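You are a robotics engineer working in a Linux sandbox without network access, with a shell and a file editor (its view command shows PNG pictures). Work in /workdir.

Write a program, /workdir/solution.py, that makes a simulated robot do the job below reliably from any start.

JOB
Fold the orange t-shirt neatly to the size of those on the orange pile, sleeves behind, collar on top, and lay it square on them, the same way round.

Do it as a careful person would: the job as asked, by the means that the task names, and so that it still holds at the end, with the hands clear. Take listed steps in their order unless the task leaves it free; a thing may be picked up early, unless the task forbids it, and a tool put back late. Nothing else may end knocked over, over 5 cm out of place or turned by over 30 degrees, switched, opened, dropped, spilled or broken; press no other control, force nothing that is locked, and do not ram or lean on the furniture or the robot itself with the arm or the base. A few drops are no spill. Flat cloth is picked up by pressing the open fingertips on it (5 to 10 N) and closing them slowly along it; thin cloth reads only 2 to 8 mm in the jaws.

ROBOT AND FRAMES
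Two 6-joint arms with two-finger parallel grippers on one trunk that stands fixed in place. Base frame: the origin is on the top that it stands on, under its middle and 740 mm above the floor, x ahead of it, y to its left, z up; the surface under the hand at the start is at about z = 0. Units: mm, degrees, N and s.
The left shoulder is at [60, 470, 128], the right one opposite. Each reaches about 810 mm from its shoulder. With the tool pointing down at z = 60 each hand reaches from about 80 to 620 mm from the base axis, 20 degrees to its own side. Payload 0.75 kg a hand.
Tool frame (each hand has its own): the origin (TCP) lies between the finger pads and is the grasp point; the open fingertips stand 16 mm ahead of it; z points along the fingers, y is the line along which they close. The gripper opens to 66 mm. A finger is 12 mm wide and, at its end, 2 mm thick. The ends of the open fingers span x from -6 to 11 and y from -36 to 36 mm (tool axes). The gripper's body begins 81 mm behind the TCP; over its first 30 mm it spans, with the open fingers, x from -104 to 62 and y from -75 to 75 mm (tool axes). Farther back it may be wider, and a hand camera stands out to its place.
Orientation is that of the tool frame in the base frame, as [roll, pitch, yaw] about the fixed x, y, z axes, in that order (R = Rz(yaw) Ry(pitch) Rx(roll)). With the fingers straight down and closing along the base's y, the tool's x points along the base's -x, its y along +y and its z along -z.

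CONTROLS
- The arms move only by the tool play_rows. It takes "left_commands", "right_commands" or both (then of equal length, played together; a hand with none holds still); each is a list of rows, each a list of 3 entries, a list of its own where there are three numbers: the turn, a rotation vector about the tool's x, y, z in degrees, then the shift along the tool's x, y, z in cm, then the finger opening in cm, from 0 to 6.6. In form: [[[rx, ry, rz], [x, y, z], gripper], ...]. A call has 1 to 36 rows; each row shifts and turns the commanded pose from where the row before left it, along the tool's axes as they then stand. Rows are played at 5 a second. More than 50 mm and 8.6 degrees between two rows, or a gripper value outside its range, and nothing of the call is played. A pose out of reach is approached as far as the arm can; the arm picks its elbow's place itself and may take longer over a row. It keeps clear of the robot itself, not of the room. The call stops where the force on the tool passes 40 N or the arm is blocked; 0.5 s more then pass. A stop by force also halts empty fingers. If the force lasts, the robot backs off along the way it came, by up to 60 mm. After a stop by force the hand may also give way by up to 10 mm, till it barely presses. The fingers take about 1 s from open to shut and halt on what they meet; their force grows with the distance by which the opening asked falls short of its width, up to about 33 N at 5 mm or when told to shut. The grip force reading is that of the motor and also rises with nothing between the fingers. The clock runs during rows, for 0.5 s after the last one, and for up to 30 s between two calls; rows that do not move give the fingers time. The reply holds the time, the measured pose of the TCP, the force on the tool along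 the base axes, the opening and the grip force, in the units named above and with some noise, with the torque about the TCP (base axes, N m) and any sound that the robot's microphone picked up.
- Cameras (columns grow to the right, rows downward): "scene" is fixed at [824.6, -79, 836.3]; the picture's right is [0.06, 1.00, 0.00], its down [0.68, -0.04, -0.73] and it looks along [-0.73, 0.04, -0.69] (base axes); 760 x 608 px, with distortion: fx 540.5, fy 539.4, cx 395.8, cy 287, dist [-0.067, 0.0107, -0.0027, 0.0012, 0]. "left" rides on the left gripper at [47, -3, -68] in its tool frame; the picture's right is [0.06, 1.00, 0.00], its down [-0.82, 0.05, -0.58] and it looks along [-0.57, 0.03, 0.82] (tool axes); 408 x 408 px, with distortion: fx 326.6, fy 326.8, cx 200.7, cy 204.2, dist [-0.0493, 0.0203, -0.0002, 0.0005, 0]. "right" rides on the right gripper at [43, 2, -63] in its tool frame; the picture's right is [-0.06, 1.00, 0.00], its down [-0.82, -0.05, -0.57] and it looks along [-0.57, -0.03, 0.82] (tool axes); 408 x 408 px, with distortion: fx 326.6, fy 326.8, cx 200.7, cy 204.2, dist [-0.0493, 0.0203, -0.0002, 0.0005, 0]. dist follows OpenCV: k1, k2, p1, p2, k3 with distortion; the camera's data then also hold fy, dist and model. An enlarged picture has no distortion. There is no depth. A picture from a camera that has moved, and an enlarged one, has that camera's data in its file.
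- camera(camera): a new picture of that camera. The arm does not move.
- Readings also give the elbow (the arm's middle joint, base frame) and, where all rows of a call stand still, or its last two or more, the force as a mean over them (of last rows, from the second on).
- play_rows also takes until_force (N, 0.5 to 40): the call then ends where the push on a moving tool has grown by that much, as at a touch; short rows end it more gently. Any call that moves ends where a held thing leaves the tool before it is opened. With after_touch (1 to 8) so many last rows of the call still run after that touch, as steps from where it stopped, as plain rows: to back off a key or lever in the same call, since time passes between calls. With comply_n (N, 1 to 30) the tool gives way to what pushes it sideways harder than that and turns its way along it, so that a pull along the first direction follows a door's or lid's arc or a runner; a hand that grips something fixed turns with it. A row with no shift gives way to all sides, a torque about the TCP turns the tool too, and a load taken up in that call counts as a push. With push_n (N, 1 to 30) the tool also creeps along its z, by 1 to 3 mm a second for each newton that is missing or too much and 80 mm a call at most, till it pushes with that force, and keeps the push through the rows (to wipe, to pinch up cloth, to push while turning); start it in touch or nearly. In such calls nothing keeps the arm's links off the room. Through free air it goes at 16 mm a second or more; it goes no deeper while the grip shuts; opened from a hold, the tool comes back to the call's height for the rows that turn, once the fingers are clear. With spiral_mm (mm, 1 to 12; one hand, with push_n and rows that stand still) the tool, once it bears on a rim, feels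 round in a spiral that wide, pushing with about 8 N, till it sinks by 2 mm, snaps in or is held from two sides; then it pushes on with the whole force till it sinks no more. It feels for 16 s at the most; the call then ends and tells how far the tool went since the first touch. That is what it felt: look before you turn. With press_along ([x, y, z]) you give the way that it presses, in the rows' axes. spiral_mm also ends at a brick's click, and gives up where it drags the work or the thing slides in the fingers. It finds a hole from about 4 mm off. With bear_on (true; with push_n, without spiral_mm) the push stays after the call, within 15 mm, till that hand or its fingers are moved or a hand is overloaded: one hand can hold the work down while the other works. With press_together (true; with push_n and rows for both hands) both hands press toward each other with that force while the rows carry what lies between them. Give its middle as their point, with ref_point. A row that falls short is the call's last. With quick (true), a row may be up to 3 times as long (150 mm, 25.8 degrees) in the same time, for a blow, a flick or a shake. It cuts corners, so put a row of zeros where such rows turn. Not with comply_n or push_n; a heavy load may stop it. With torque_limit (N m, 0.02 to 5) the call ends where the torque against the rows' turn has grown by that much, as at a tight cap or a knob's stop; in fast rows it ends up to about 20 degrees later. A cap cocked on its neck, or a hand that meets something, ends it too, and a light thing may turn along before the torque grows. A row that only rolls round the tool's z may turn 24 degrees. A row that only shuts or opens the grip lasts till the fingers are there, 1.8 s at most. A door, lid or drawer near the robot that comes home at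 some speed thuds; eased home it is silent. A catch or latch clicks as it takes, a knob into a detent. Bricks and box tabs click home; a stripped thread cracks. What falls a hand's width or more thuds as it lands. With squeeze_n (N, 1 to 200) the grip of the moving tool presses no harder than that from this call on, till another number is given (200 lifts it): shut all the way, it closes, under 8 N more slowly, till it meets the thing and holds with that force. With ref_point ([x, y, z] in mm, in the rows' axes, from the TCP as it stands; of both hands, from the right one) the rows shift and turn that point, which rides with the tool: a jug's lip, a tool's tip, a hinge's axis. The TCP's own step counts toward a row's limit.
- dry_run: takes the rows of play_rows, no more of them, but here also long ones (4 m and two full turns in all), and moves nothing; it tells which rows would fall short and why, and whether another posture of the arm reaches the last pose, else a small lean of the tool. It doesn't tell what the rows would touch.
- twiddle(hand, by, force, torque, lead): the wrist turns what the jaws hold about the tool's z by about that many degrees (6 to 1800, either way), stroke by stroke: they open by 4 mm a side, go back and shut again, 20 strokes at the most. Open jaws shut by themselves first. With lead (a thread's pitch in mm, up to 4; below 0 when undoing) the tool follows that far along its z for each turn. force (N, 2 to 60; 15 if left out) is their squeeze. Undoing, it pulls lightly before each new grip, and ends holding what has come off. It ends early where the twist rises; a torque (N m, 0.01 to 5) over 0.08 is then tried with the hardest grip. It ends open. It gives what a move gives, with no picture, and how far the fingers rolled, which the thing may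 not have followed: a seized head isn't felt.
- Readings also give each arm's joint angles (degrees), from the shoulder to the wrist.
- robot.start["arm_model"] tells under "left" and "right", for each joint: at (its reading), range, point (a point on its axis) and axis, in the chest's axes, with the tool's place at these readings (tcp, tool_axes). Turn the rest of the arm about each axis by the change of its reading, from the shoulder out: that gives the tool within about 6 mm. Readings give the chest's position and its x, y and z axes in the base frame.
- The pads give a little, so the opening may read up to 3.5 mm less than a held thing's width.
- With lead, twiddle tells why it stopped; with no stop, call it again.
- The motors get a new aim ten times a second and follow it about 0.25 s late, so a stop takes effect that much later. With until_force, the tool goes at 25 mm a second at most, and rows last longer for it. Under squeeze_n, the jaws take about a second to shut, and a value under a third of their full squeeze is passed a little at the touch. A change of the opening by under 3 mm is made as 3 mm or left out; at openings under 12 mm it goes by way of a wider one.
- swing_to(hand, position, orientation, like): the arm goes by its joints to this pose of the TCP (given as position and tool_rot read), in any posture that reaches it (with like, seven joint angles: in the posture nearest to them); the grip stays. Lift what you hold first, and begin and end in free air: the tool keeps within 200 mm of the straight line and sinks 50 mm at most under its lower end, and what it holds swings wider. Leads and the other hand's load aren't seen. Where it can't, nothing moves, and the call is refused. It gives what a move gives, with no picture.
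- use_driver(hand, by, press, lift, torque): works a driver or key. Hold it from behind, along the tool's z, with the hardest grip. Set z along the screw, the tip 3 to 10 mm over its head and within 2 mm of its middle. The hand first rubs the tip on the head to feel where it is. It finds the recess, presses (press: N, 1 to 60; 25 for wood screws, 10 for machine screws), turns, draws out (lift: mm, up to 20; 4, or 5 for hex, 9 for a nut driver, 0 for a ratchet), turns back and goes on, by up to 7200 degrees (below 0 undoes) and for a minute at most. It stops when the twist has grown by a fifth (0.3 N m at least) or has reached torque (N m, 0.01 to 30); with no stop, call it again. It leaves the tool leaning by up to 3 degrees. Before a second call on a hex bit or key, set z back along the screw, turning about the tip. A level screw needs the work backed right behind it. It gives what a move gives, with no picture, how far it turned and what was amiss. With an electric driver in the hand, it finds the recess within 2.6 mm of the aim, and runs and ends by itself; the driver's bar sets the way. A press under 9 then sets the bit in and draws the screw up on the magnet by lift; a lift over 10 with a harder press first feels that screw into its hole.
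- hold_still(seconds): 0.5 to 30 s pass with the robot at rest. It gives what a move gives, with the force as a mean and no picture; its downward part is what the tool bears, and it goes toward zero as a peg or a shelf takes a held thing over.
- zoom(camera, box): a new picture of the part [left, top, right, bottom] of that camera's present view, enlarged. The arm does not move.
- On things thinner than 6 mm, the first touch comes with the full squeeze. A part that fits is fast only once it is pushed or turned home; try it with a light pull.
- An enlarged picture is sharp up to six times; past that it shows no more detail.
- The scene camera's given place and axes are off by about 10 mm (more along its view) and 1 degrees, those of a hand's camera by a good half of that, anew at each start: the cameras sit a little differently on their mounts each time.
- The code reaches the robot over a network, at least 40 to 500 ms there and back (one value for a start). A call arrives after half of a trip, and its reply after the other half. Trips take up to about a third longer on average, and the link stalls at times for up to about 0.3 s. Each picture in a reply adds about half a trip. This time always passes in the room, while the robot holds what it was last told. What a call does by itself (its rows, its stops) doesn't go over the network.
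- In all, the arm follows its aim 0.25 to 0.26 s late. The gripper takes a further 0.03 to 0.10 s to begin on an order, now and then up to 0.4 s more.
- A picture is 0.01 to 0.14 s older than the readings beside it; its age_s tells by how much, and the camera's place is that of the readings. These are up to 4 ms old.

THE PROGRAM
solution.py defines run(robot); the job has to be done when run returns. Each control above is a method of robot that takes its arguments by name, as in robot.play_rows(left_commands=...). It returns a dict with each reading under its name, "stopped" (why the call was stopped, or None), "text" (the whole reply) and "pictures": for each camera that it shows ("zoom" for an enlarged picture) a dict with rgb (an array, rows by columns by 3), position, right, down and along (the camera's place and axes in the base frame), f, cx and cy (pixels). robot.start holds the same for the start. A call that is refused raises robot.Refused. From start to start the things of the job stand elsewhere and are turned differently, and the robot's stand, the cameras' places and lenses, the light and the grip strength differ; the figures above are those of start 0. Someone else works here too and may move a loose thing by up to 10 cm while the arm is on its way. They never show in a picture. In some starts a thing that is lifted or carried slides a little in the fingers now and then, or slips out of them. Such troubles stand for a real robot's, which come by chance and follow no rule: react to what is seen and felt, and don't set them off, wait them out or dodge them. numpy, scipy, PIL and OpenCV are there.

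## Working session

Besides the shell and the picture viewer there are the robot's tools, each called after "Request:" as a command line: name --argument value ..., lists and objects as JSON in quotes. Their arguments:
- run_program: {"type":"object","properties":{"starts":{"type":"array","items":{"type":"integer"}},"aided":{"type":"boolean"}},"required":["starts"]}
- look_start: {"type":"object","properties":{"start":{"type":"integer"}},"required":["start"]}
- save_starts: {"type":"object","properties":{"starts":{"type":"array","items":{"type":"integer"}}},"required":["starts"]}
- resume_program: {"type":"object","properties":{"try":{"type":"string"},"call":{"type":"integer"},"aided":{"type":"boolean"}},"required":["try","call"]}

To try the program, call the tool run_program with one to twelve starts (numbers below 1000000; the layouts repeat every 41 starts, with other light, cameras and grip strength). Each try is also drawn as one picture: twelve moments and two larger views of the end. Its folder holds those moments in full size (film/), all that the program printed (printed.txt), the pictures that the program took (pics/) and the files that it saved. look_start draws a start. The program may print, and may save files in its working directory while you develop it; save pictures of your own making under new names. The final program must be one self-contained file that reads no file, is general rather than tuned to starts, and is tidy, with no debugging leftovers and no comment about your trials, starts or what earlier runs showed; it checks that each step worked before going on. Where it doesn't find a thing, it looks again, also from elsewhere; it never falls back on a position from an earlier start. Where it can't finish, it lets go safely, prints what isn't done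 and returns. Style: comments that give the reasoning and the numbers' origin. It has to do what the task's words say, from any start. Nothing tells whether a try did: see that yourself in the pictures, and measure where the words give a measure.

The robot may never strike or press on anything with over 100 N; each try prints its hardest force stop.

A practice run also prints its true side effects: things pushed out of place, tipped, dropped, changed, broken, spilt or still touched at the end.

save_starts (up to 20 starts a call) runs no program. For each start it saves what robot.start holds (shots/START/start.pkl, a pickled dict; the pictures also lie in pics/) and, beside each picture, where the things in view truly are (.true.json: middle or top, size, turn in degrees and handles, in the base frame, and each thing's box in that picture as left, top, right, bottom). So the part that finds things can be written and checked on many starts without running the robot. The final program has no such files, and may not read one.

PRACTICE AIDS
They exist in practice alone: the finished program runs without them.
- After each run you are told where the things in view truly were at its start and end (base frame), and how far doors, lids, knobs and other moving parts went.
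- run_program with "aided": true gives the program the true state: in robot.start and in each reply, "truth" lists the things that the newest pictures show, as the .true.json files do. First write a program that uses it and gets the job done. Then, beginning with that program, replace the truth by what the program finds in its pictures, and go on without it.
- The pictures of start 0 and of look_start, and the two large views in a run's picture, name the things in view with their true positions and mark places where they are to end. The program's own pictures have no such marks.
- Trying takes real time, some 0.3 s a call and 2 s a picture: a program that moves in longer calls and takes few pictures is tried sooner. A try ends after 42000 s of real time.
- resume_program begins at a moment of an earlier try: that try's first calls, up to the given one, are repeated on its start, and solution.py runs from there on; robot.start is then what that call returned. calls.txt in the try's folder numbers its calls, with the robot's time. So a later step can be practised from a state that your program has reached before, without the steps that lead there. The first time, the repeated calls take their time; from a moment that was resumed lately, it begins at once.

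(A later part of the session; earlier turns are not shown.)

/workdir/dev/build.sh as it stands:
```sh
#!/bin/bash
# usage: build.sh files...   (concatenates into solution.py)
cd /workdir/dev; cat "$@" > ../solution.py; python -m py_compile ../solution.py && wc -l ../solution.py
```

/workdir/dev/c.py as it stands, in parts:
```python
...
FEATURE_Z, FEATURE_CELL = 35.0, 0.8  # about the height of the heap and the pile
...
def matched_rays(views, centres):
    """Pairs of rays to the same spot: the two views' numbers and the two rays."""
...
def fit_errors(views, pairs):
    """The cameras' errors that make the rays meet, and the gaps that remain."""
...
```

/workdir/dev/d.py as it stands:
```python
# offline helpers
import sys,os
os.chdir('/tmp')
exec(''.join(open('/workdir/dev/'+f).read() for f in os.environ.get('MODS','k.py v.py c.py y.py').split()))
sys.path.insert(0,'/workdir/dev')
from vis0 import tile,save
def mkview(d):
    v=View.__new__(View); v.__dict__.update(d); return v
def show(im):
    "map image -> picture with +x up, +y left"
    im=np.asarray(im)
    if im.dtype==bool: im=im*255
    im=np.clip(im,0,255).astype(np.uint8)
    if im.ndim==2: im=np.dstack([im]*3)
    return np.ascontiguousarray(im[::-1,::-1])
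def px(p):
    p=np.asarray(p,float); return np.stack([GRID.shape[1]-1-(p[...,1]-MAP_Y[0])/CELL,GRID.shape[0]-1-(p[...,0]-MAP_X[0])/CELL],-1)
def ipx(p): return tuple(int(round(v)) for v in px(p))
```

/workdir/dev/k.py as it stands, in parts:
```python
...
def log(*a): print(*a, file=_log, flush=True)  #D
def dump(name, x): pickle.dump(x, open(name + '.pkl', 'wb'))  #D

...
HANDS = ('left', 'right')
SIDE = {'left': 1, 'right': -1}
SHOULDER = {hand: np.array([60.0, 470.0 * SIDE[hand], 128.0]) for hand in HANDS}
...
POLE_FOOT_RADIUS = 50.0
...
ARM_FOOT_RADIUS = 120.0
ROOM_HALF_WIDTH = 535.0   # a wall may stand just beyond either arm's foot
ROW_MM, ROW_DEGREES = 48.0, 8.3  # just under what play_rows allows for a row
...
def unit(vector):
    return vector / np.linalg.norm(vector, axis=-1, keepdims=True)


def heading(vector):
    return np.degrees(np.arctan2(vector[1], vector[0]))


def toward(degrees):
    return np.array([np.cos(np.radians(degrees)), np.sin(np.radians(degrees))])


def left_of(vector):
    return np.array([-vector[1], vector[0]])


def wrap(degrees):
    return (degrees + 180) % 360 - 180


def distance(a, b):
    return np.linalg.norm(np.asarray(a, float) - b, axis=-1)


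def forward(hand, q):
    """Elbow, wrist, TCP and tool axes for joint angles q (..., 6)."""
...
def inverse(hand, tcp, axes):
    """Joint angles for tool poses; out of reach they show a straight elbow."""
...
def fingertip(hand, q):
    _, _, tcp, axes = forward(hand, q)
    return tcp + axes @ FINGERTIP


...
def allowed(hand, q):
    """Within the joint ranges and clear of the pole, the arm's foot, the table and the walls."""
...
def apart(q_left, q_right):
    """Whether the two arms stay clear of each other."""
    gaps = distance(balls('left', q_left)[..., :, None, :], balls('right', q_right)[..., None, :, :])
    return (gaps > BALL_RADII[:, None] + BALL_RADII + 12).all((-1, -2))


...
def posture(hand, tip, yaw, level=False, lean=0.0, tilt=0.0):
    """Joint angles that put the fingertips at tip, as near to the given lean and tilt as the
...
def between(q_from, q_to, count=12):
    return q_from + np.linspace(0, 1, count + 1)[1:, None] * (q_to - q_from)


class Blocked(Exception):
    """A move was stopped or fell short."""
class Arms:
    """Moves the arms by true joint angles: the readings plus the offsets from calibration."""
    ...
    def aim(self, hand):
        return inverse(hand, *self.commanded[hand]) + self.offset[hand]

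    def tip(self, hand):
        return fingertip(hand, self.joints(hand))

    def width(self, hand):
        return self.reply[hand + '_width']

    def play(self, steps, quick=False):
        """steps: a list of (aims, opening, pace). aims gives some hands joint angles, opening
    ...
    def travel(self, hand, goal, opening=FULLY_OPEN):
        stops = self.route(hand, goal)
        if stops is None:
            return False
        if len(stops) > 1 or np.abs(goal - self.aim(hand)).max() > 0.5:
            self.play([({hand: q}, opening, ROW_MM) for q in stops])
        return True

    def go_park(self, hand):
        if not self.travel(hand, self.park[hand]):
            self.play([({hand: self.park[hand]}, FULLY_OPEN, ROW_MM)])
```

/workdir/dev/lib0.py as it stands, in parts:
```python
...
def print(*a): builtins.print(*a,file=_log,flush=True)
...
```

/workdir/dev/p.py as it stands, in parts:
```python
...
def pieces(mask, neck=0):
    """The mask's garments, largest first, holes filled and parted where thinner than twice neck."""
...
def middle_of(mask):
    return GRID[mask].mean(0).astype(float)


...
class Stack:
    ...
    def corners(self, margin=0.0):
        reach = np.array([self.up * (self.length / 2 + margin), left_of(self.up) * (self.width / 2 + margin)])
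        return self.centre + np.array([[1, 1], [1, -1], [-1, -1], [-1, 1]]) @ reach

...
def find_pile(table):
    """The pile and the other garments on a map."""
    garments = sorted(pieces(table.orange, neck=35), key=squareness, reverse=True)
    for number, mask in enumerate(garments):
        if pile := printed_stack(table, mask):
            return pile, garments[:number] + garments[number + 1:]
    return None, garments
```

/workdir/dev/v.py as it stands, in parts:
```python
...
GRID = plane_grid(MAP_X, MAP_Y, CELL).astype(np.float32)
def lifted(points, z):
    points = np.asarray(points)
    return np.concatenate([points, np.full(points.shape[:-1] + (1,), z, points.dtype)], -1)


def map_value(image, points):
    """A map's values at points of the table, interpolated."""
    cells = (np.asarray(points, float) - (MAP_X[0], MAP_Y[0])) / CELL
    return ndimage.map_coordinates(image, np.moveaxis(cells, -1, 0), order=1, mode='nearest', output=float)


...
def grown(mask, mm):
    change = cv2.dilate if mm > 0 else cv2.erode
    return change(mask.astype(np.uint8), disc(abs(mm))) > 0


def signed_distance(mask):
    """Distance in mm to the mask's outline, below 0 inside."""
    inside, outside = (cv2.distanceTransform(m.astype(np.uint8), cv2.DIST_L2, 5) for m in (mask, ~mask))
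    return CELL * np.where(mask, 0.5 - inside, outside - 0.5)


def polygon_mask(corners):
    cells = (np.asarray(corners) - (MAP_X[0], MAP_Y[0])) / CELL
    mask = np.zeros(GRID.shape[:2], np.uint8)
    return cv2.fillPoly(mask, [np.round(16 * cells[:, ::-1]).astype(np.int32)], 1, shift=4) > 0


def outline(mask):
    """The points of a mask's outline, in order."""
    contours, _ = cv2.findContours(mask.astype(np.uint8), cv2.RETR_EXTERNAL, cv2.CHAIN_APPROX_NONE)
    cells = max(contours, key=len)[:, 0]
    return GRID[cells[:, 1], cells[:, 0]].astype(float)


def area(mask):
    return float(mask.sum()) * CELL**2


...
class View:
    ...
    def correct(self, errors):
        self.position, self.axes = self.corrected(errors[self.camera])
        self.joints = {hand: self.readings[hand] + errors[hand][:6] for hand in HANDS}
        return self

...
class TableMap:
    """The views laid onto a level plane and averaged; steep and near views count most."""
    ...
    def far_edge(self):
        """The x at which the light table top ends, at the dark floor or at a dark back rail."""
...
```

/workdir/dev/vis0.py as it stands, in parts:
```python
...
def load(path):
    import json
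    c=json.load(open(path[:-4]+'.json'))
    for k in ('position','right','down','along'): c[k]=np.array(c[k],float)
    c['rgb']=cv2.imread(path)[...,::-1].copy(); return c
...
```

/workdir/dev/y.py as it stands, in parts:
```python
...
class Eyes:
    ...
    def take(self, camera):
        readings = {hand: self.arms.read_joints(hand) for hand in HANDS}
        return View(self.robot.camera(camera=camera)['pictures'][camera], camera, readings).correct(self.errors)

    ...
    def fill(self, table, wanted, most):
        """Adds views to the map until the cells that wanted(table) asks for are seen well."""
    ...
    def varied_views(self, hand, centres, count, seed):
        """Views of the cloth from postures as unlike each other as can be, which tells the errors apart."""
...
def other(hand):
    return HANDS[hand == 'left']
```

```bash
cd /workdir/dev; cat > a.py <<'EOF'


# ---------------------------------------------------------------------------
# Pinching and carrying cloth
# ---------------------------------------------------------------------------

HOVER_Z = 85.0   # fingertips clear a heap
AIM_Z = 28.0     # here the lag of the soft joints is read and made up for
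PRESS_Z = -8.0   # the arm gives about 1 mm a newton, so this presses with 5 to 10 N


def solve_path(hand, points, yaws):
    """Postures that pinch at the first point and carry through the others, with their strain, or None."""
    best = None
    for flip in (0, 180):
        path = []
        for point, yaw in zip([lifted(points[0][:2], HOVER_Z), *points], [yaws[0], *yaws]):
            q = posture(hand, point, yaw + flip, level=len(path) < 2)
            if q is None or (path and np.abs(q - path[-1]).max() > 100):
                break
            path.append(q)
        else:
            path = np.array(path)
            fingers_down = -forward(hand, path)[3][:, 2, 2]
            strain = 3 * (1 - fingers_down[1]) + (1 - fingers_down).mean() + np.abs(path[:, 5]).max() / 1500
            passed = np.vstack([between(a, b, 4) for a, b in zip(path, path[1:])])
            if allowed(hand, passed).all() and (best is None or strain < best[0]):
                best = (strain, yaws[0] + flip, path)
    return best


class Carry:
    """One pinch with one or both hands, and the way that the fingertips go from there."""

    def __init__(self, ways):
        """ways: for each hand its points (n, 3) and the headings (n) of the ridge in its jaws."""
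        self.ways, self.paths, self.pinch_yaw, self.strain = ways, {}, {}, 0.0
        for hand, (points, yaws) in ways.items():
            solved = solve_path(hand, points, yaws)
            if solved is None:
                self.strain = np.inf
                return
            self.strain += solved[0]
            self.pinch_yaw[hand], self.paths[hand] = solved[1:]
        if len(ways) == 2 and not apart(self.paths['left'], self.paths['right']).all():
            self.strain = np.inf

    @property
    def possible(self):
        return np.isfinite(self.strain)


def shifted(hand, q, shift):
    """The posture with the hand shifted, but not turned."""
    _, _, tcp, axes = forward(hand, q)
    return inverse(hand, tcp + shift, axes)


def pinch(arms, carry, opening, surface=0.0):
    hands = list(carry.paths)
    for hand in HANDS:
        if hand not in hands:
            arms.go_park(hand)
    for hand in hands:
        if not arms.travel(hand, carry.paths[hand][0], opening):
            arms.go_park(other(hand))
            if not arms.travel(hand, carry.paths[hand][0], opening):
                raise Blocked('no way to the cloth')
    down = {hand: carry.paths[hand][1] for hand in hands}
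    arms.play([({hand: shifted(hand, down[hand], [0, 0, surface + AIM_Z]) for hand in hands}, opening, 30)])
    lag = {hand: np.clip(fingertip(hand, down[hand]) - arms.tip(hand), -12, 12) * [1, 1, 0] for hand in hands}
    pressed = {hand: shifted(hand, down[hand], lag[hand] + [0, 0, surface + PRESS_Z]) for hand in hands}
    steps = [(pressed, opening, 14), (pressed, opening, ROW_MM)]
    steps += [(pressed, width, ROW_MM) for width in np.linspace(opening, 0, 7)[1:]]
    arms.play(steps)
    log('pinched', [(h, arms.tip(h), fingertip(h, down[h]), arms.width(h)) for h in hands])  #D


def follow(arms, carry, first=2, last=None, pace=ROW_MM):
    count = len(next(iter(carry.paths.values())))
    arms.play([({hand: path[i] for hand, path in carry.paths.items()}, None, pace) for i in range(first, last or count)])


def let_go(arms, hands, opening=30.0):
    here = {hand: arms.aim(hand) for hand in hands}
    above = {}
    for hand in hands:
        raised = [shifted(hand, here[hand], [0, 0, rise]) for rise in (80, 55, 30)]
        above[hand] = next((q for q in raised if allowed(hand, q)), here[hand])
    arms.play([(here, opening / 2, ROW_MM), (here, opening, ROW_MM), (here, opening, ROW_MM), (above, opening, 25)])


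def smooth(corners, spacing=70.0):
    """Points along a polyline, none farther apart than spacing."""
    points = [np.array(corners[0], float)]
    for a, b in zip(corners, corners[1:]):
        points += list(between(np.array(a, float), b, max(1, int(np.ceil(distance(a[:3], b[:3]) / spacing)))))
    return np.array(points)


# ---------------------------------------------------------------------------
# Where there is room
# ---------------------------------------------------------------------------

class Room:
    """The free part of the table."""

    def __init__(self, pile, far_edge):
        x, y = GRID[..., 0], GRID[..., 1]
        standing = (polygon_mask(pile.corners(margin=8)) | (np.hypot(x, y) < POLE_FOOT_RADIUS)
                    | (np.hypot(x - SHOULDER['left'][0], np.abs(y) - SHOULDER['left'][1]) < ARM_FOOT_RADIUS))
        self.to_things = -signed_distance(~standing)
        self.to_edge = -signed_distance((x < far_edge) & (x > -70) & (np.abs(y) < ROOM_HALF_WIDTH))
        self.clearance = np.minimum(self.to_things, self.to_edge)

    def crowding(self, points, margin=25.0):
        """How much points (..., n, 2) lack of their margin to anything."""
        return (np.maximum(margin - map_value(self.clearance, points), 0)**2).mean(-1)**0.5


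def placings(step=30.0, angle_step=15.0):
    """A grid of places and headings on the table: the places, the headings and their unit vectors."""
    x, y, angle = (part.ravel() for part in np.meshgrid(
        np.arange(30.0, 620, step), np.arange(-420.0, 421, step), np.arange(0.0, 360, angle_step)))
    return np.c_[x, y], angle, toward(angle).T


def placed(shape, places, directions):
    """A shape (n, 2) at each of the places, its x along each of the directions."""
    return places[:, None] + shape[:, :1] * directions[:, None] + shape[:, 1:] * left_of(directions.T).T[:, None]


def stretch(hand, points):
    """How far points lie beyond where the hand reaches with its fingers about down."""
    far = distance(points, SHOULDER[hand][:2])
    return np.maximum(far - 570, 0) + np.maximum(230 - far, 0)


def first_possible(costs, build, tries=60):
    """The cheapest candidate that the arms can carry out."""
    for number in np.argsort(costs)[:tries]:
        carry = build(number)
        if carry is not None and carry.possible:
            carry.cost = costs[number] + 30 * carry.strain
            return carry
    return None


# ---------------------------------------------------------------------------
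# Spreading the shirt
# ---------------------------------------------------------------------------

HANG_Z = 560.0   # the shirt's longest line, from a hem corner to the far sleeve, hangs free
LAY_Z = 12.0


def tip_near(mask, point, size=40.0):
    """Where to pinch the cloth's tip at point, and the heading in which the tip points."""
    cells = GRID[mask].astype(float)
    grip = cells[distance(cells, point) < size].mean(0)
    return grip, heading(grip - cells[distance(cells, point) < 2 * size].mean(0))


def plan_line(room, grip, yaw):
    """One hand hangs the shirt up by grip and lays it down in a line."""
    places, angles, directions = placings()
    line = placed(np.array([[x, y] for x in np.linspace(-270, 270, 10) for y in (-70, 0, 70)]), places, directions)
    starts, ends = places - 270 * directions, places + 290 * directions
    shared = 2 * room.crowding(line) + 0.02 * distance(starts, grip)
    options = []
    for hand in HANDS:
        if not any(posture(hand, lifted(grip, 0.0), yaw + flip, level=True) is not None for flip in (0, 180)):
            continue
        costs = (shared + 0.3 * stretch(hand, ends) + 0.3 * stretch(other(hand), starts)
                 + 0.5 * np.maximum(distance(starts, SHOULDER[hand][:2]) - 600, 0)
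                 + 1000 * (distance(starts, SHOULDER[hand][:2]) > 670))

        def build(n):
            for final in sorted((yaw + wrap(angles[n] - yaw), yaw + wrap(angles[n] + 180 - yaw)), key=lambda a: abs(a - yaw)):
                way = smooth([[*grip, 0, yaw], [*grip, 110, yaw], [*(grip + starts[n]) / 2, 400, yaw],
                              [*starts[n], HANG_Z, (yaw + final) / 2], [*(ends[n] - 40 * directions[n]), 40, final],
                              [*ends[n], LAY_Z, final]], 120)
                carry = Carry({hand: (way[:, :3], way[:, 3])})
                if carry.possible:
                    carry.end, carry.footprint = ends[n], line[n]
                    return carry
            return None
        options.append(first_possible(costs, build))
    return min(filter(None, options), key=lambda carry: carry.cost, default=None)


def two_hand_ways(poses):
    """poses: rows of x, y, z of the middle, heading from the right hand to the left, and their distance."""
    offsets = poses[:, 4:] / 2 * np.c_[toward(poses[:, 3]).T, np.zeros(len(poses))]
    return {hand: (poses[:, :3] + SIDE[hand] * offsets, poses[:, 3]) for hand in HANDS}


def plan_spread(room, grips, span, drop, sides=(1, -1)):
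    """Both hands lift the shirt by grips, pull them span apart and lay it down, trailing.
    The cloth hangs down by drop. The hands lead toward the given side of the line from
    the first grip to the second (1: its left)."""
    places, angles, directions = placings()
    shape = np.array([[x, y] for x in np.linspace(-drop / 2, drop / 2, 7) for y in np.linspace(-1, 1, 7) * 245])
    cloth = placed(shape, places, directions)
    starts, ends = places - (drop / 2 - 10) * directions, places + (drop / 2 + 20) * directions
    shared = 2 * room.crowding(cloth)
    middle, apart_now = np.mean(grips, 0), distance(*grips)
    options = []
    for first_hand in HANDS:
        line_now = heading(SIDE[first_hand] * (grips[0] - grips[1]))
        if abs(wrap(line_now - 90)) > 115:
            continue
        for side in sides:
            # The line from the right hand to the left, when the hands lead along each direction.
            lines = line_now + wrap(angles + 90 * side * SIDE[first_hand] - line_now)
            halves = span / 2 * toward(lines).T
            costs = shared + 0.03 * np.abs(lines - line_now) + 0.1 * np.abs(wrap(lines - 90)) + sum(
                0.3 * stretch(hand, at + SIDE[hand] * halves) for hand in HANDS for at in (starts, ends))

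            def build(n):
                high = drop + 30
                poses = smooth([[*middle, 0, line_now, apart_now], [*middle, 90, line_now, apart_now],
                                [*(middle + starts[n]) / 2, 0.75 * high, (line_now + lines[n]) / 2, span],
                                [*starts[n], high, lines[n], span],
                                [*(ends[n] - 40 * directions[n]), 35, lines[n], span],
                                [*ends[n], LAY_Z, lines[n], span]], 80)
                carry = Carry(two_hand_ways(poses))
                carry.footprint = cloth[n]
                return carry
            options.append(first_possible(costs, build, 25))
    return min(filter(None, options), key=lambda carry: carry.cost, default=None)
EOF
cat > m.py <<'EOF'


# ---------------------------------------------------------------------------
# The job
# ---------------------------------------------------------------------------

class GiveUp(Exception):
    """The job cannot be finished."""


class Job:
    def __init__(self, robot):
        self.arms = Arms(robot)
        self.eyes = Eyes(robot, self.arms)
        self.pile = self.room = None
        self.looks = 0  #D

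    def survey(self):
        """A map of all the table in front of the robot."""
        x, y = GRID[..., 0], GRID[..., 1]
        front = ((x > 0) & (x < 700) & (np.abs(y) < 520) & (np.hypot(x, y) > 80)
                 & (np.hypot(x - SHOULDER['left'][0], np.abs(y) - SHOULDER['left'][1]) > 150))
        for hand in HANDS:
            self.arms.go_park(hand)
        table = TableMap([self.eyes.take('scene')], z=FEATURE_Z)
        return self.eyes.fill(table, lambda seen: front | grown(seen.orange, 30), 8)

    def calibrate(self):
        table = self.survey()
        centres = [middle_of(mask) for mask in pieces(table.orange, neck=35)]
        views = list(table.views)
        for hand in HANDS:
            self.arms.go_park(other(hand))
            views += self.eyes.varied_views(hand, centres, 9, 0)
        pairs = matched_rays(views, centres)
        errors, gaps = fit_errors(views, pairs)
        log('calibrated', len(gaps), np.median(gaps), errors)  #D
        self.eyes.errors = errors
        self.arms.offset = {hand: errors[hand][:6] for hand in HANDS}
        views = [view.correct(errors) for view in views]
        self.pile, others = find_pile(TableMap(views, z=FEATURE_Z))
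        self.far_edge = TableMap(views, z=0.0).far_edge()
        self.room = Room(self.pile, self.far_edge)
        log('pile', self.pile.__dict__, 'edge', self.far_edge)  #D
        return outline(others[0])

    def look(self, expected):
        """A new map of the shirt, which is expected round these points, and its mask."""
        near = grown(polygon_mask(cv2.convexHull(np.float32(expected))[:, 0]), 20)
        off_pile = ~polygon_mask(self.pile.corners(margin=14))
        free = self.room.clearance > 10

        def wanted(table):
            return free & (near | grown(table.orange & off_pile, 30))
        for hand in HANDS:
            self.arms.go_park(hand)
        table = self.eyes.fill(TableMap(pile=self.pile), wanted, 5)
        found = pieces(table.orange & off_pile)
        self.looks += 1  #D
        dump('look%02d' % self.looks, dict(views=[v.__dict__ for v in table.views], pile=self.pile.__dict__, edge=self.far_edge, errors=self.eyes.errors, truth=self.arms.reply.get('truth'), commanded=self.arms.commanded, clock=self.arms.reply['clock']))  #D
        log('LOOK', self.looks, len(table.views), 'area', area(found[0]), 't', self.arms.reply['clock'], [t for t in self.arms.reply.get('truth', []) if 'corners' in t])  #D
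        return table, found[0]

    def perform(self, carry, opening=44.0):
        log('CARRY', carry.cost, {h: (w[0][0], w[1][0], w[0][-1]) for h, w in carry.ways.items()})  #D
        pinch(self.arms, carry, opening)
        top = int(np.argmax(next(iter(carry.ways.values()))[0][:, 2])) + 2
        follow(self.arms, carry, 2, top)
        self.eyes.take('scene')  #D
        follow(self.arms, carry, top)
        let_go(self.arms, list(carry.paths))
        return self.look(carry.footprint)
EOF
cat > e6.py <<'EOF'


def run(robot):
    job = Job(robot)
    table, mask = job.look(job.calibrate())
    away = middle_of(mask)
    for k in range(3):
        points = outline(mask)
        grip, yaw = tip_near(mask, points[np.argmax(distance(points, away))])
        carry = plan_line(job.room, grip, yaw)
        table, mask = job.perform(carry)
        away = carry.end
        points = outline(mask)[::3]
        far = distance(points[:, None], points); i, j = np.unravel_index(far.argmax(), far.shape)
        log('length', far.max())
        if far.max() > 500: break
    grips = [tip_near(mask, points[n])[0] for n in (i, j)]
    carry = plan_spread(job.room, grips, max(distance(*grips), 480), 320)
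    table, mask = job.perform(carry)
    ends = [carry.ways[h][0][-1][:2] for h in HANDS]
    points = outline(mask); u = unit(ends[1] - ends[0])
    far = points[np.argmax(np.abs((points - ends[0]) @ left_of(u)))]
    end = points[np.argmax(distance(points, far))]
    grips = [tip_near(mask, p)[0] for p in (far, end)]
    log('sleeves', grips, distance(*grips))
    carry = plan_spread(job.room, grips, max(distance(*grips), 420), 400)
    table, mask = job.perform(carry)
EOF
./build.sh k.py v.py c.py y.py p.py a.py m.py e6.py
MODS="k.py v.py c.py y.py p.py a.py" python - <<'EOF'
exec(open('/workdir/dev/d.py').read())
for st in [0, 5, 8, 11, 14, 22, 23, 24, 30, 33, 1, 2]:
    D=pickle.load(open(f'/workdir/runs/008_start{st}/views.pkl','rb'))
    S=[mkview(d) for d in D['survey']]; V=S+[mkview(d) for d in D['views']]
    E=pickle.load(open(f'/tmp/E{st}.pkl','rb'))
    for v in V: v.correct(E)
    M=TableMap(V,35.); p,g=find_pile(M); edge=TableMap(V,0.).far_edge(); room=Room(p,edge)
    mask=g[0]; pts=outline(mask); grip,yaw=tip_near(mask,pts[np.argmax(distance(pts,middle_of(mask)))])
    t=time.time(); c=plan_line(room,grip,yaw); print(st,edge,grip,round(yaw),'%.1fs'%(time.time()-t),c and (round(c.cost),{h:(w[0][np.argmax(w[0][:,2])],w[0][-1]) for h,w in c.ways.items()}))
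    if c:
        w=list(c.ways.values())[0][0]; grips=[w[np.argmax(w[:,2])][:2],w[-1][:2]]
        t=time.time(); c=plan_spread(room,grips,490,320); print('     ','%.1fs'%(time.time()-t),c and (round(c.cost),{h:(w[0][np.argmax(w[0][:,2])],w[0][-1]) for h,w in c.ways.items()}))
EOF
```

```text
1066 ../solution.py
0 634.0 [255.6  28.8] -14 0.1s (5, {'left': (array([255. ,   6.2, 560. ]), array([535. , 491.1,  12. ]))})
      0.4s (7, {'left': (array([570., 215., 350.]), array([240., 215.,  12.])), 'right': (array([ 570., -275.,  350.]), array([ 240., -275.,   12.]))})
5 540.0 [ 229.  -149.4] -180 0.0s (7, {'right': (array([165. ,  -6.2, 560. ]), array([ 445. , -491.1,   12. ]))})
      0.2s (21, {'left': (array([ 47.6, -42.8, 350. ]), array([333.4, 122.2,  12. ])), 'right': (array([ 292.6, -467.2,  350. ]), array([ 578.4, -302.2,   12. ]))})
8 492.0 [148.8  15.2] 166 0.8s (6, {'right': (array([135. ,  23.8, 560. ]), array([ 415. , -461.1,   12. ]))})
      0.1s (5, {'left': (array([150., 245., 350.]), array([480., 245.,  12.])), 'right': (array([ 150., -245.,  350.]), array([ 480., -245.,   12.]))})
11 590.0 [326.3  11.7] 165 0.1s (7, {'right': (array([330.,  30., 560.]), array([ 330., -530.,   12.]))})
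      0.1s (12, {'left': (array([180., 245., 350.]), array([510., 245.,  12.])), 'right': (array([ 180., -245.,  350.]), array([ 510., -245.,   12.]))})
14 482.0 [158.5  -9.9] 158 0.4s (8, {'right': (array([230.1,  50.8, 560. ]), array([ 375.1, -490.1,   12. ]))})
      0.6s (43, {'left': (array([388.3, 107.8, 350. ]), array([ 69.5, 193.2,  12. ])), 'right': (array([ 261.5, -365.5,  350. ]), array([ -57.3, -280.1,   12. ]))})
22 440.0 [ 125.9 -156.5] 142 0.6s (30, {'right': (array([200.1,  -9.2, 560. ]), array([ 345.1, -550.1,   12. ]))})
      1.2s (87, {'left': (array([291.5, 335.5, 350. ]), array([-27.3, 250.1,  12. ])), 'right': (array([ 418.3, -137.8,  350. ]), array([  99.5, -223.2,   12. ]))})
23 538.0 [ 403.9 -376.5] -54 0.1s (14, {'right': (array([330.,  30., 560.]), array([ 330., -530.,   12.]))})
      0.8s (42, {'left': (array([307.4,  47.2, 350. ]), array([  21.6, -117.8,   12. ])), 'right': (array([ 552.4, -377.2,  350. ]), array([ 266.6, -542.2,   12. ]))})
24 292.0 [  -2.5 -186.6] 170 1.6s None
30 438.0 [113.4 -59.2] 177 0.2s (8, {'right': (array([200.1,  50.8, 560. ]), array([ 345.1, -490.1,   12. ]))})
      0.7s (23, {'left': (array([388.3, 107.8, 350. ]), array([ 69.5, 193.2,  12. ])), 'right': (array([ 261.5, -365.5,  350. ]), array([ -57.3, -280.1,   12. ]))})
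33 674.0 [199.4 149.4] -12 0.0s (5, {'left': (array([199.1,  79.1, 560. ]), array([595.1, 475.1,  12. ]))})
      0.2s (8, {'left': (array([582.4, 347.2, 350. ]), array([296.6, 512.2,  12. ])), 'right': (array([337.4, -77.2, 350. ]), array([51.6, 87.8, 12. ]))})
1 592.0 [322.5  46.4] -169 0.3s (7, {'right': (array([320.1,  50.8, 560. ]), array([ 465.1, -490.1,   12. ]))})
      0.1s (4, {'left': (array([120., 245., 350.]), array([450., 245.,  12.])), 'right': (array([ 120., -245.,  350.]), array([ 450., -245.,   12.]))})
2 586.0 [269.7  13. ] 162 0.3s (7, {'right': (array([300.,  30., 560.]), array([ 300., -530.,   12.]))})
      1.4s (19, {'left': (array([151.7,  77.8, 350. ]), array([470.5, 163.2,  12. ])), 'right': (array([ 278.5, -395.5,  350. ]), array([ 597.3, -310.1,   12. ]))})
```

Request:
run_program --starts '[0,8,11,33,1,2,18,21,17,12,19,30]' --aided true

```text
start 0: the program crashed; ended at 241 s after 124 calls; force stops 0; side effects: club tee is still touched; picture: runs/009_start0/film.png
truly, at the start (base frame, mm): orange t-shirt middle [172.0, 59.0, 28.0], its own corners (two of the hem, then the upper outer ends) [[111.0, 81.0, 2.0], [133.0, -8.0, 2.0], [161.0, -37.0, 1.0], [134.0, 144.0, 1.0]], the middle of its top edge [270.0, 31.0, 2.0], 20% lying open; folded orange t-shirt middle [106.0, -209.0, 31.0], turned -59.0 degrees; folded orange t-shirt middle [108.0, -220.0, 10.0], turned -62.0 degrees
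truly, at the end (base frame, mm): orange t-shirt middle [456.0, 334.0, 12.0], its own corners (two of the hem, then the upper outer ends) [[543.0, 474.0, 36.0], [541.0, 517.0, 32.0], [441.0, 254.0, 1.0], [542.0, 199.0, 2.0]], the middle of its top edge [377.0, 180.0, 5.0], 39% lying open; folded orange t-shirt middle [106.0, -209.0, 31.0], turned -59.0 degrees; folded orange t-shirt middle [108.0, -220.0, 10.0], turned -62.0 degrees
Traceback (most recent call last):
  File "solution.py", line 1050, in run
    table, mask = job.perform(carry)
                  ~~~~~~~~~~~^^^^^^^
  File "solution.py", line 1033, in perform
    pinch(self.arms, carry, opening)
    ~~~~~^^^^^^^^^^^^^^^^^^^^^^^^^^^
  File "solution.py", line 811, in pinch
    arms.play(steps)
    ~~~~~~~~~^^^^^^^
  File "solution.py", line 226, in play
    raise Blocked(trouble)
<run_path>.Blocked: stopped in row 7 (left hand): the held thing left the tool; the commanded pose is now the measured one

start 8: the program crashed; ended at 270 s after 120 calls; force stops 0; side effects: club tee is still touched; picture: runs/009_start8/film.png
truly, at the start (base frame, mm): orange t-shirt middle [238.0, -16.0, 28.0], its own corners (two of the hem, then the upper outer ends) [[301.0, -33.0, 2.0], [272.0, 54.0, 2.0], [241.0, 81.0, 1.0], [283.0, -98.0, 1.0]], the middle of its top edge [138.0, 3.0, 2.0], 20% lying open; folded orange t-shirt middle [309.0, 410.0, 31.0], turned 102.0 degrees; folded orange t-shirt middle [307.0, 412.0, 10.0], turned 99.0 degrees
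truly, at the end (base frame, mm): orange t-shirt middle [306.0, -303.0, 14.0], its own corners (two of the hem, then the upper outer ends) [[299.0, -551.0, 23.0], [438.0, -359.0, 4.0], [277.0, -177.0, 1.0], [202.0, -265.0, 1.0]], the middle of its top edge [258.0, -152.0, 26.0], 38% lying open; folded orange t-shirt middle [309.0, 410.0, 31.0], turned 102.0 degrees; folded orange t-shirt middle [307.0, 412.0, 10.0], turned 99.0 degrees
Traceback (most recent call last):
  File "solution.py", line 1050, in run
    table, mask = job.perform(carry)
                  ~~~~~~~~~~~^^^^^^^
  File "solution.py", line 1033, in perform
    pinch(self.arms, carry, opening)
    ~~~~~^^^^^^^^^^^^^^^^^^^^^^^^^^^
  File "solution.py", line 811, in pinch
    arms.play(steps)
    ~~~~~~~~~^^^^^^^
  File "solution.py", line 226, in play
    raise Blocked(trouble)
<run_path>.Blocked: stopped in row 9 (right hand): the held thing left the tool; the commanded pose is now the measured one

start 11: the program crashed; ended at 266 s after 130 calls; force stops 0; side effects: club tee is still touched; picture: runs/009_start11/film.png
truly, at the start (base frame, mm): orange t-shirt middle [423.0, -30.0, 28.0], its own corners (two of the hem, then the upper outer ends) [[484.0, -54.0, 2.0], [464.0, 36.0, 2.0], [437.0, 66.0, 1.0], [459.0, -116.0, 1.0]], the middle of its top edge [326.0, 0.0, 2.0], 21% lying open; folded orange t-shirt middle [316.0, 475.0, 31.0], turned 63.0 degrees; folded orange t-shirt middle [323.0, 476.0, 10.0], turned 61.0 degrees
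truly, at the end (base frame, mm): orange t-shirt middle [398.0, -311.0, 14.0], its own corners (two of the hem, then the upper outer ends) [[347.0, -248.0, 2.0], [378.0, -266.0, 2.0], [367.0, -548.0, 32.0], [379.0, -111.0, 0.0]], the middle of its top edge [422.0, -330.0, 32.0], 34% lying open
Traceback (most recent call last):
  File "solution.py", line 1058, in run
    table, mask = job.perform(carry)
                  ~~~~~~~~~~~^^^^^^^
  File "solution.py", line 1033, in perform
    pinch(self.arms, carry, opening)
    ~~~~~^^^^^^^^^^^^^^^^^^^^^^^^^^^
  File "solution.py", line 811, in pinch
    arms.play(steps)
    ~~~~~~~~~^^^^^^^
  File "solution.py", line 226, in play
    raise Blocked(trouble)
<run_path>.Blocked: stopped in row 6 (right hand): the held thing left the tool; the commanded pose is now the measured one

start 33: the program crashed; ended at 155 s after 94 calls; force stops 0; side effects: club tee is still touched; picture: runs/009_start33/film.png
truly, at the start (base frame, mm): orange t-shirt middle [105.0, 179.0, 28.0], its own corners (two of the hem, then the upper outer ends) [[42.0, 196.0, 2.0], [71.0, 109.0, 2.0], [102.0, 82.0, 1.0], [60.0, 261.0, 1.0]], the middle of its top edge [205.0, 160.0, 2.0], 21% lying open; folded orange t-shirt middle [180.0, -186.0, 31.0], turned -78.0 degrees; folded orange t-shirt middle [182.0, -188.0, 10.0], turned -81.0 degrees
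truly, at the end (base frame, mm): orange t-shirt middle [106.0, 178.0, 27.0], its own corners (two of the hem, then the upper outer ends) [[42.0, 196.0, 2.0], [71.0, 109.0, 2.0], [102.0, 82.0, 1.0], [60.0, 261.0, 1.0]], the middle of its top edge [207.0, 149.0, 8.0], 20% lying open; folded orange t-shirt middle [180.0, -186.0, 31.0], turned -78.0 degrees; folded orange t-shirt middle [182.0, -188.0, 10.0], turned -81.0 degrees
Traceback (most recent call last):
  File "solution.py", line 1050, in run
    table, mask = job.perform(carry)
                  ~~~~~~~~~~~^^^^^^^
  File "solution.py", line 1033, in perform
    pinch(self.arms, carry, opening)
    ~~~~~^^^^^^^^^^^^^^^^^^^^^^^^^^^
  File "solution.py", line 811, in pinch
    arms.play(steps)
    ~~~~~~~~~^^^^^^^
  File "solution.py", line 226, in play
    raise Blocked(trouble)
<run_path>.Blocked: stopped in row 9 (left hand): the held thing left the tool; the commanded pose is now the measured one

start 1: the program crashed; ended at 256 s after 128 calls; force stops 0; side effects: none; picture: runs/009_start1/film.png
truly, at the start (base frame, mm): orange t-shirt middle [427.0, 47.0, 28.0], its own corners (two of the hem, then the upper outer ends) [[492.0, 49.0, 2.0], [438.0, 124.0, 2.0], [401.0, 140.0, 1.0], [494.0, -18.0, 1.0]], the middle of its top edge [325.0, 36.0, 2.0], 21% lying open; folded orange t-shirt middle [314.0, 391.0, 31.0], turned 84.0 degrees; folded orange t-shirt middle [316.0, 404.0, 10.0], turned 81.0 degrees
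truly, at the end (base frame, mm): orange t-shirt middle [397.0, -404.0, 17.0], its own corners (two of the hem, then the upper outer ends) [[390.0, -285.0, 2.0], [460.0, -192.0, 5.0], [332.0, -348.0, 16.0], [281.0, -451.0, 15.0]], the middle of its top edge [375.0, -529.0, 27.0], 35% lying open; folded orange t-shirt middle [314.0, 391.0, 31.0], turned 84.0 degrees; folded orange t-shirt middle [316.0, 404.0, 10.0], turned 81.0 degrees
Traceback (most recent call last):
  File "solution.py", line 1058, in run
    table, mask = job.perform(carry)
                  ~~~~~~~~~~~^^^^^^^
  File "solution.py", line 1032, in perform
    log('CARRY', carry.cost, {h: (w[0][0], w[1][0], w[0][-1]) for h, w in carry.ways.items()})  #D
                 ^^^^^^^^^^
AttributeError: 'NoneType' object has no attribute 'cost'

start 2: the program crashed; ended at 349 s after 157 calls; force stops 0; side effects: club tee is still touched; picture: runs/009_start2/film.png
truly, at the start (base frame, mm): orange t-shirt middle [366.0, -32.0, 28.0], its own corners (two of the hem, then the upper outer ends) [[424.0, -62.0, 2.0], [413.0, 29.0, 2.0], [388.0, 62.0, 1.0], [393.0, -121.0, 1.0]], the middle of its top edge [272.0, 7.0, 2.0], 20% lying open; folded orange t-shirt middle [310.0, 346.0, 31.0], turned 61.0 degrees; folded orange t-shirt middle [317.0, 348.0, 10.0], turned 59.0 degrees
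truly, at the end (base frame, mm): orange t-shirt middle [533.0, -124.0, 2.0], its own corners (two of the hem, then the upper outer ends) [[590.0, 121.0, 9.0], [450.0, -13.0, 2.0], [607.0, -247.0, -111.0], [403.0, -81.0, 7.0]], the middle of its top edge [515.0, -280.0, 5.0], 46% lying open; folded orange t-shirt middle [310.0, 346.0, 31.0], turned 61.0 degrees; folded orange t-shirt middle [317.0, 348.0, 10.0], turned 59.0 degrees
Traceback (most recent call last):
  File "solution.py", line 1066, in run
    table, mask = job.perform(carry)
                  ~~~~~~~~~~~^^^^^^^
  File "solution.py", line 1033, in perform
    pinch(self.arms, carry, opening)
    ~~~~~^^^^^^^^^^^^^^^^^^^^^^^^^^^
  File "solution.py", line 811, in pinch
    arms.play(steps)
    ~~~~~~~~~^^^^^^^
  File "solution.py", line 226, in play
    raise Blocked(trouble)
<run_path>.Blocked: stopped in row 9 (right hand): the held thing left the tool; the commanded pose is now the measured one

start 18: the program crashed; ended at 283 s after 135 calls; force stops 0; side effects: none; picture: runs/009_start18/film.png
truly, at the start (base frame, mm): orange t-shirt middle [292.0, 37.0, 28.0], its own corners (two of the hem, then the upper outer ends) [[343.0, -4.0, 2.0], [352.0, 87.0, 2.0], [335.0, 124.0, 1.0], [299.0, -56.0, 1.0]], the middle of its top edge [209.0, 96.0, 2.0], 21% lying open; folded orange t-shirt middle [330.0, 406.0, 31.0], turned 88.0 degrees; folded orange t-shirt middle [332.0, 416.0, 10.0], turned 85.0 degrees
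truly, at the end (base frame, mm): orange t-shirt middle [387.0, -322.0, 14.0], its own corners (two of the hem, then the upper outer ends) [[469.0, -138.0, 7.0], [396.0, -149.0, 4.0], [420.0, -281.0, 28.0], [371.0, -326.0, 48.0]], the middle of its top edge [415.0, -514.0, 15.0], 39% lying open; folded orange t-shirt middle [330.0, 406.0, 31.0], turned 88.0 degrees; folded orange t-shirt middle [332.0, 416.0, 10.0], turned 85.0 degrees
Traceback (most recent call last):
  File "solution.py", line 1058, in run
    table, mask = job.perform(carry)
                  ~~~~~~~~~~~^^^^^^^
  File "solution.py", line 1033, in perform
    pinch(self.arms, carry, opening)
    ~~~~~^^^^^^^^^^^^^^^^^^^^^^^^^^^
  File "solution.py", line 804, in pinch
    raise Blocked('no way to the cloth')
<run_path>.Blocked: no way to the cloth

start 21: the program ran to its end; ended at 362 s after 174 calls; force stops 0; side effects: none; picture: runs/009_start21/film.png
truly, at the start (base frame, mm): orange t-shirt middle [334.0, 33.0, 28.0], its own corners (two of the hem, then the upper outer ends) [[399.0, 24.0, 2.0], [359.0, 107.0, 2.0], [325.0, 130.0, 1.0], [389.0, -42.0, 1.0]], the middle of its top edge [233.0, 40.0, 2.0], 21% lying open; folded orange t-shirt middle [373.0, 440.0, 31.0], turned 87.0 degrees; folded orange t-shirt middle [375.0, 452.0, 10.0], turned 84.0 degrees
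truly, at the end (base frame, mm): orange t-shirt middle [472.0, 4.0, 11.0], its own corners (two of the hem, then the upper outer ends) [[307.0, 170.0, 2.0], [510.0, 196.0, 9.0], [378.0, -90.0, 10.0], [501.0, 45.0, 31.0]], the middle of its top edge [543.0, -196.0, 31.0], 49% lying open; folded orange t-shirt middle [373.0, 440.0, 31.0], turned 87.0 degrees

start 17: the program crashed; ended at 258 s after 135 calls; force stops 0; side effects: club tee is still touched; picture: runs/009_start17/film.png
truly, at the start (base frame, mm): orange t-shirt middle [365.0, -132.0, 28.0], its own corners (two of the hem, then the upper outer ends) [[416.0, -173.0, 2.0], [425.0, -82.0, 2.0], [408.0, -45.0, 1.0], [373.0, -225.0, 1.0]], the middle of its top edge [282.0, -73.0, 2.0], 20% lying open; folded orange t-shirt middle [305.0, 309.0, 31.0], turned 116.0 degrees; folded orange t-shirt middle [303.0, 320.0, 10.0], turned 113.0 degrees
truly, at the end (base frame, mm): orange t-shirt middle [408.0, -301.0, 14.0], its own corners (two of the hem, then the upper outer ends) [[327.0, -112.0, 19.0], [411.0, -286.0, 1.0], [531.0, -536.0, 34.0], [364.0, -104.0, 16.0]], the middle of its top edge [408.0, -320.0, 28.0], 35% lying open; folded orange t-shirt middle [305.0, 309.0, 31.0], turned 116.0 degrees; folded orange t-shirt middle [303.0, 320.0, 10.0], turned 113.0 degrees
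Traceback (most recent call last):
  File "solution.py", line 1058, in run
    table, mask = job.perform(carry)
                  ~~~~~~~~~~~^^^^^^^
  File "solution.py", line 1033, in perform
    pinch(self.arms, carry, opening)
    ~~~~~^^^^^^^^^^^^^^^^^^^^^^^^^^^
  File "solution.py", line 811, in pinch
    arms.play(steps)
    ~~~~~~~~~^^^^^^^
  File "solution.py", line 226, in play
    raise Blocked(trouble)
<run_path>.Blocked: stopped in row 8 (right hand): the held thing left the tool; the commanded pose is now the measured one

start 12: the program crashed; ended at 129 s after 91 calls; force stops 0; side effects: club tee is still touched; picture: runs/009_start12/film.png
truly, at the start (base frame, mm): orange t-shirt middle [110.0, 155.0, 28.0], its own corners (two of the hem, then the upper outer ends) [[46.0, 170.0, 2.0], [79.0, 84.0, 2.0], [110.0, 58.0, 1.0], [62.0, 235.0, 1.0]], the middle of its top edge [210.0, 139.0, 2.0], 21% lying open; folded orange t-shirt middle [191.0, -237.0, 31.0], turned -120.0 degrees; folded orange t-shirt middle [183.0, -239.0, 10.0], turned -123.0 degrees
truly, at the end (base frame, mm): orange t-shirt middle [110.0, 155.0, 27.0], its own corners (two of the hem, then the upper outer ends) [[46.0, 170.0, 2.0], [79.0, 84.0, 2.0], [110.0, 58.0, 1.0], [62.0, 235.0, 1.0]], the middle of its top edge [213.0, 135.0, 8.0], 21% lying open; folded orange t-shirt middle [191.0, -237.0, 31.0], turned -120.0 degrees; folded orange t-shirt middle [183.0, -239.0, 10.0], turned -123.0 degrees
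Traceback (most recent call last):
  File "solution.py", line 1050, in run
    table, mask = job.perform(carry)
                  ~~~~~~~~~~~^^^^^^^
  File "solution.py", line 1033, in perform
    pinch(self.arms, carry, opening)
    ~~~~~^^^^^^^^^^^^^^^^^^^^^^^^^^^
  File "solution.py", line 811, in pinch
    arms.play(steps)
    ~~~~~~~~~^^^^^^^
  File "solution.py", line 226, in play
    raise Blocked(trouble)
<run_path>.Blocked: stopped in row 6 (left hand): the held thing left the tool; the commanded pose is now the measured one

start 19: the program crashed; ended at 281 s after 122 calls; force stops 0; side effects: none; picture: runs/009_start19/film.png
truly, at the start (base frame, mm): orange t-shirt middle [113.0, 195.0, 28.0], its own corners (two of the hem, then the upper outer ends) [[48.0, 186.0, 2.0], [110.0, 117.0, 2.0], [149.0, 105.0, 1.0], [40.0, 252.0, 1.0]], the middle of its top edge [213.0, 217.0, 2.0], 20% lying open; folded orange t-shirt middle [148.0, -205.0, 31.0], turned -62.0 degrees; folded orange t-shirt middle [150.0, -216.0, 10.0], turned -65.0 degrees
truly, at the end (base frame, mm): orange t-shirt middle [542.0, 383.0, 13.0], its own corners (two of the hem, then the upper outer ends) [[468.0, 267.0, 6.0], [478.0, 175.0, 9.0], [445.0, 414.0, 28.0], [604.0, 333.0, 31.0]], the middle of its top edge [596.0, 505.0, 47.0], 38% lying open; folded orange t-shirt middle [148.0, -205.0, 31.0], turned -62.0 degrees; folded orange t-shirt middle [150.0, -216.0, 10.0], turned -65.0 degrees
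Traceback (most recent call last):
  File "solution.py", line 1058, in run
    table, mask = job.perform(carry)
                  ~~~~~~~~~~~^^^^^^^
  File "solution.py", line 1032, in perform
    log('CARRY', carry.cost, {h: (w[0][0], w[1][0], w[0][-1]) for h, w in carry.ways.items()})  #D
                 ^^^^^^^^^^
AttributeError: 'NoneType' object has no attribute 'cost'

start 30: the program crashed; ended at 248 s after 123 calls; force stops 0; side effects: none; picture: runs/009_start30/film.png
truly, at the start (base frame, mm): orange t-shirt middle [214.0, -77.0, 28.0], its own corners (two of the hem, then the upper outer ends) [[279.0, -87.0, 2.0], [240.0, -4.0, 2.0], [207.0, 19.0, 1.0], [268.0, -154.0, 1.0]], the middle of its top edge [113.0, -68.0, 2.0], 20% lying open; folded orange t-shirt middle [246.0, 280.0, 31.0], turned 118.0 degrees; folded orange t-shirt middle [244.0, 291.0, 10.0], turned 116.0 degrees
truly, at the end (base frame, mm): orange t-shirt middle [289.0, -354.0, 14.0], its own corners (two of the hem, then the upper outer ends) [[200.0, -169.0, 2.0], [310.0, -356.0, 2.0], [313.0, -564.0, 21.0], [347.0, -203.0, 10.0]], the middle of its top edge [340.0, -440.0, 38.0], 38% lying open; folded orange t-shirt middle [246.0, 280.0, 31.0], turned 118.0 degrees; folded orange t-shirt middle [244.0, 291.0, 10.0], turned 116.0 degrees
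Traceback (most recent call last):
  File "solution.py", line 1058, in run
    table, mask = job.perform(carry)
                  ~~~~~~~~~~~^^^^^^^
  File "solution.py", line 1032, in perform
    log('CARRY', carry.cost, {h: (w[0][0], w[1][0], w[0][-1]) for h, w in carry.ways.items()})  #D
                 ^^^^^^^^^^
AttributeError: 'NoneType' object has no attribute 'cost'
```

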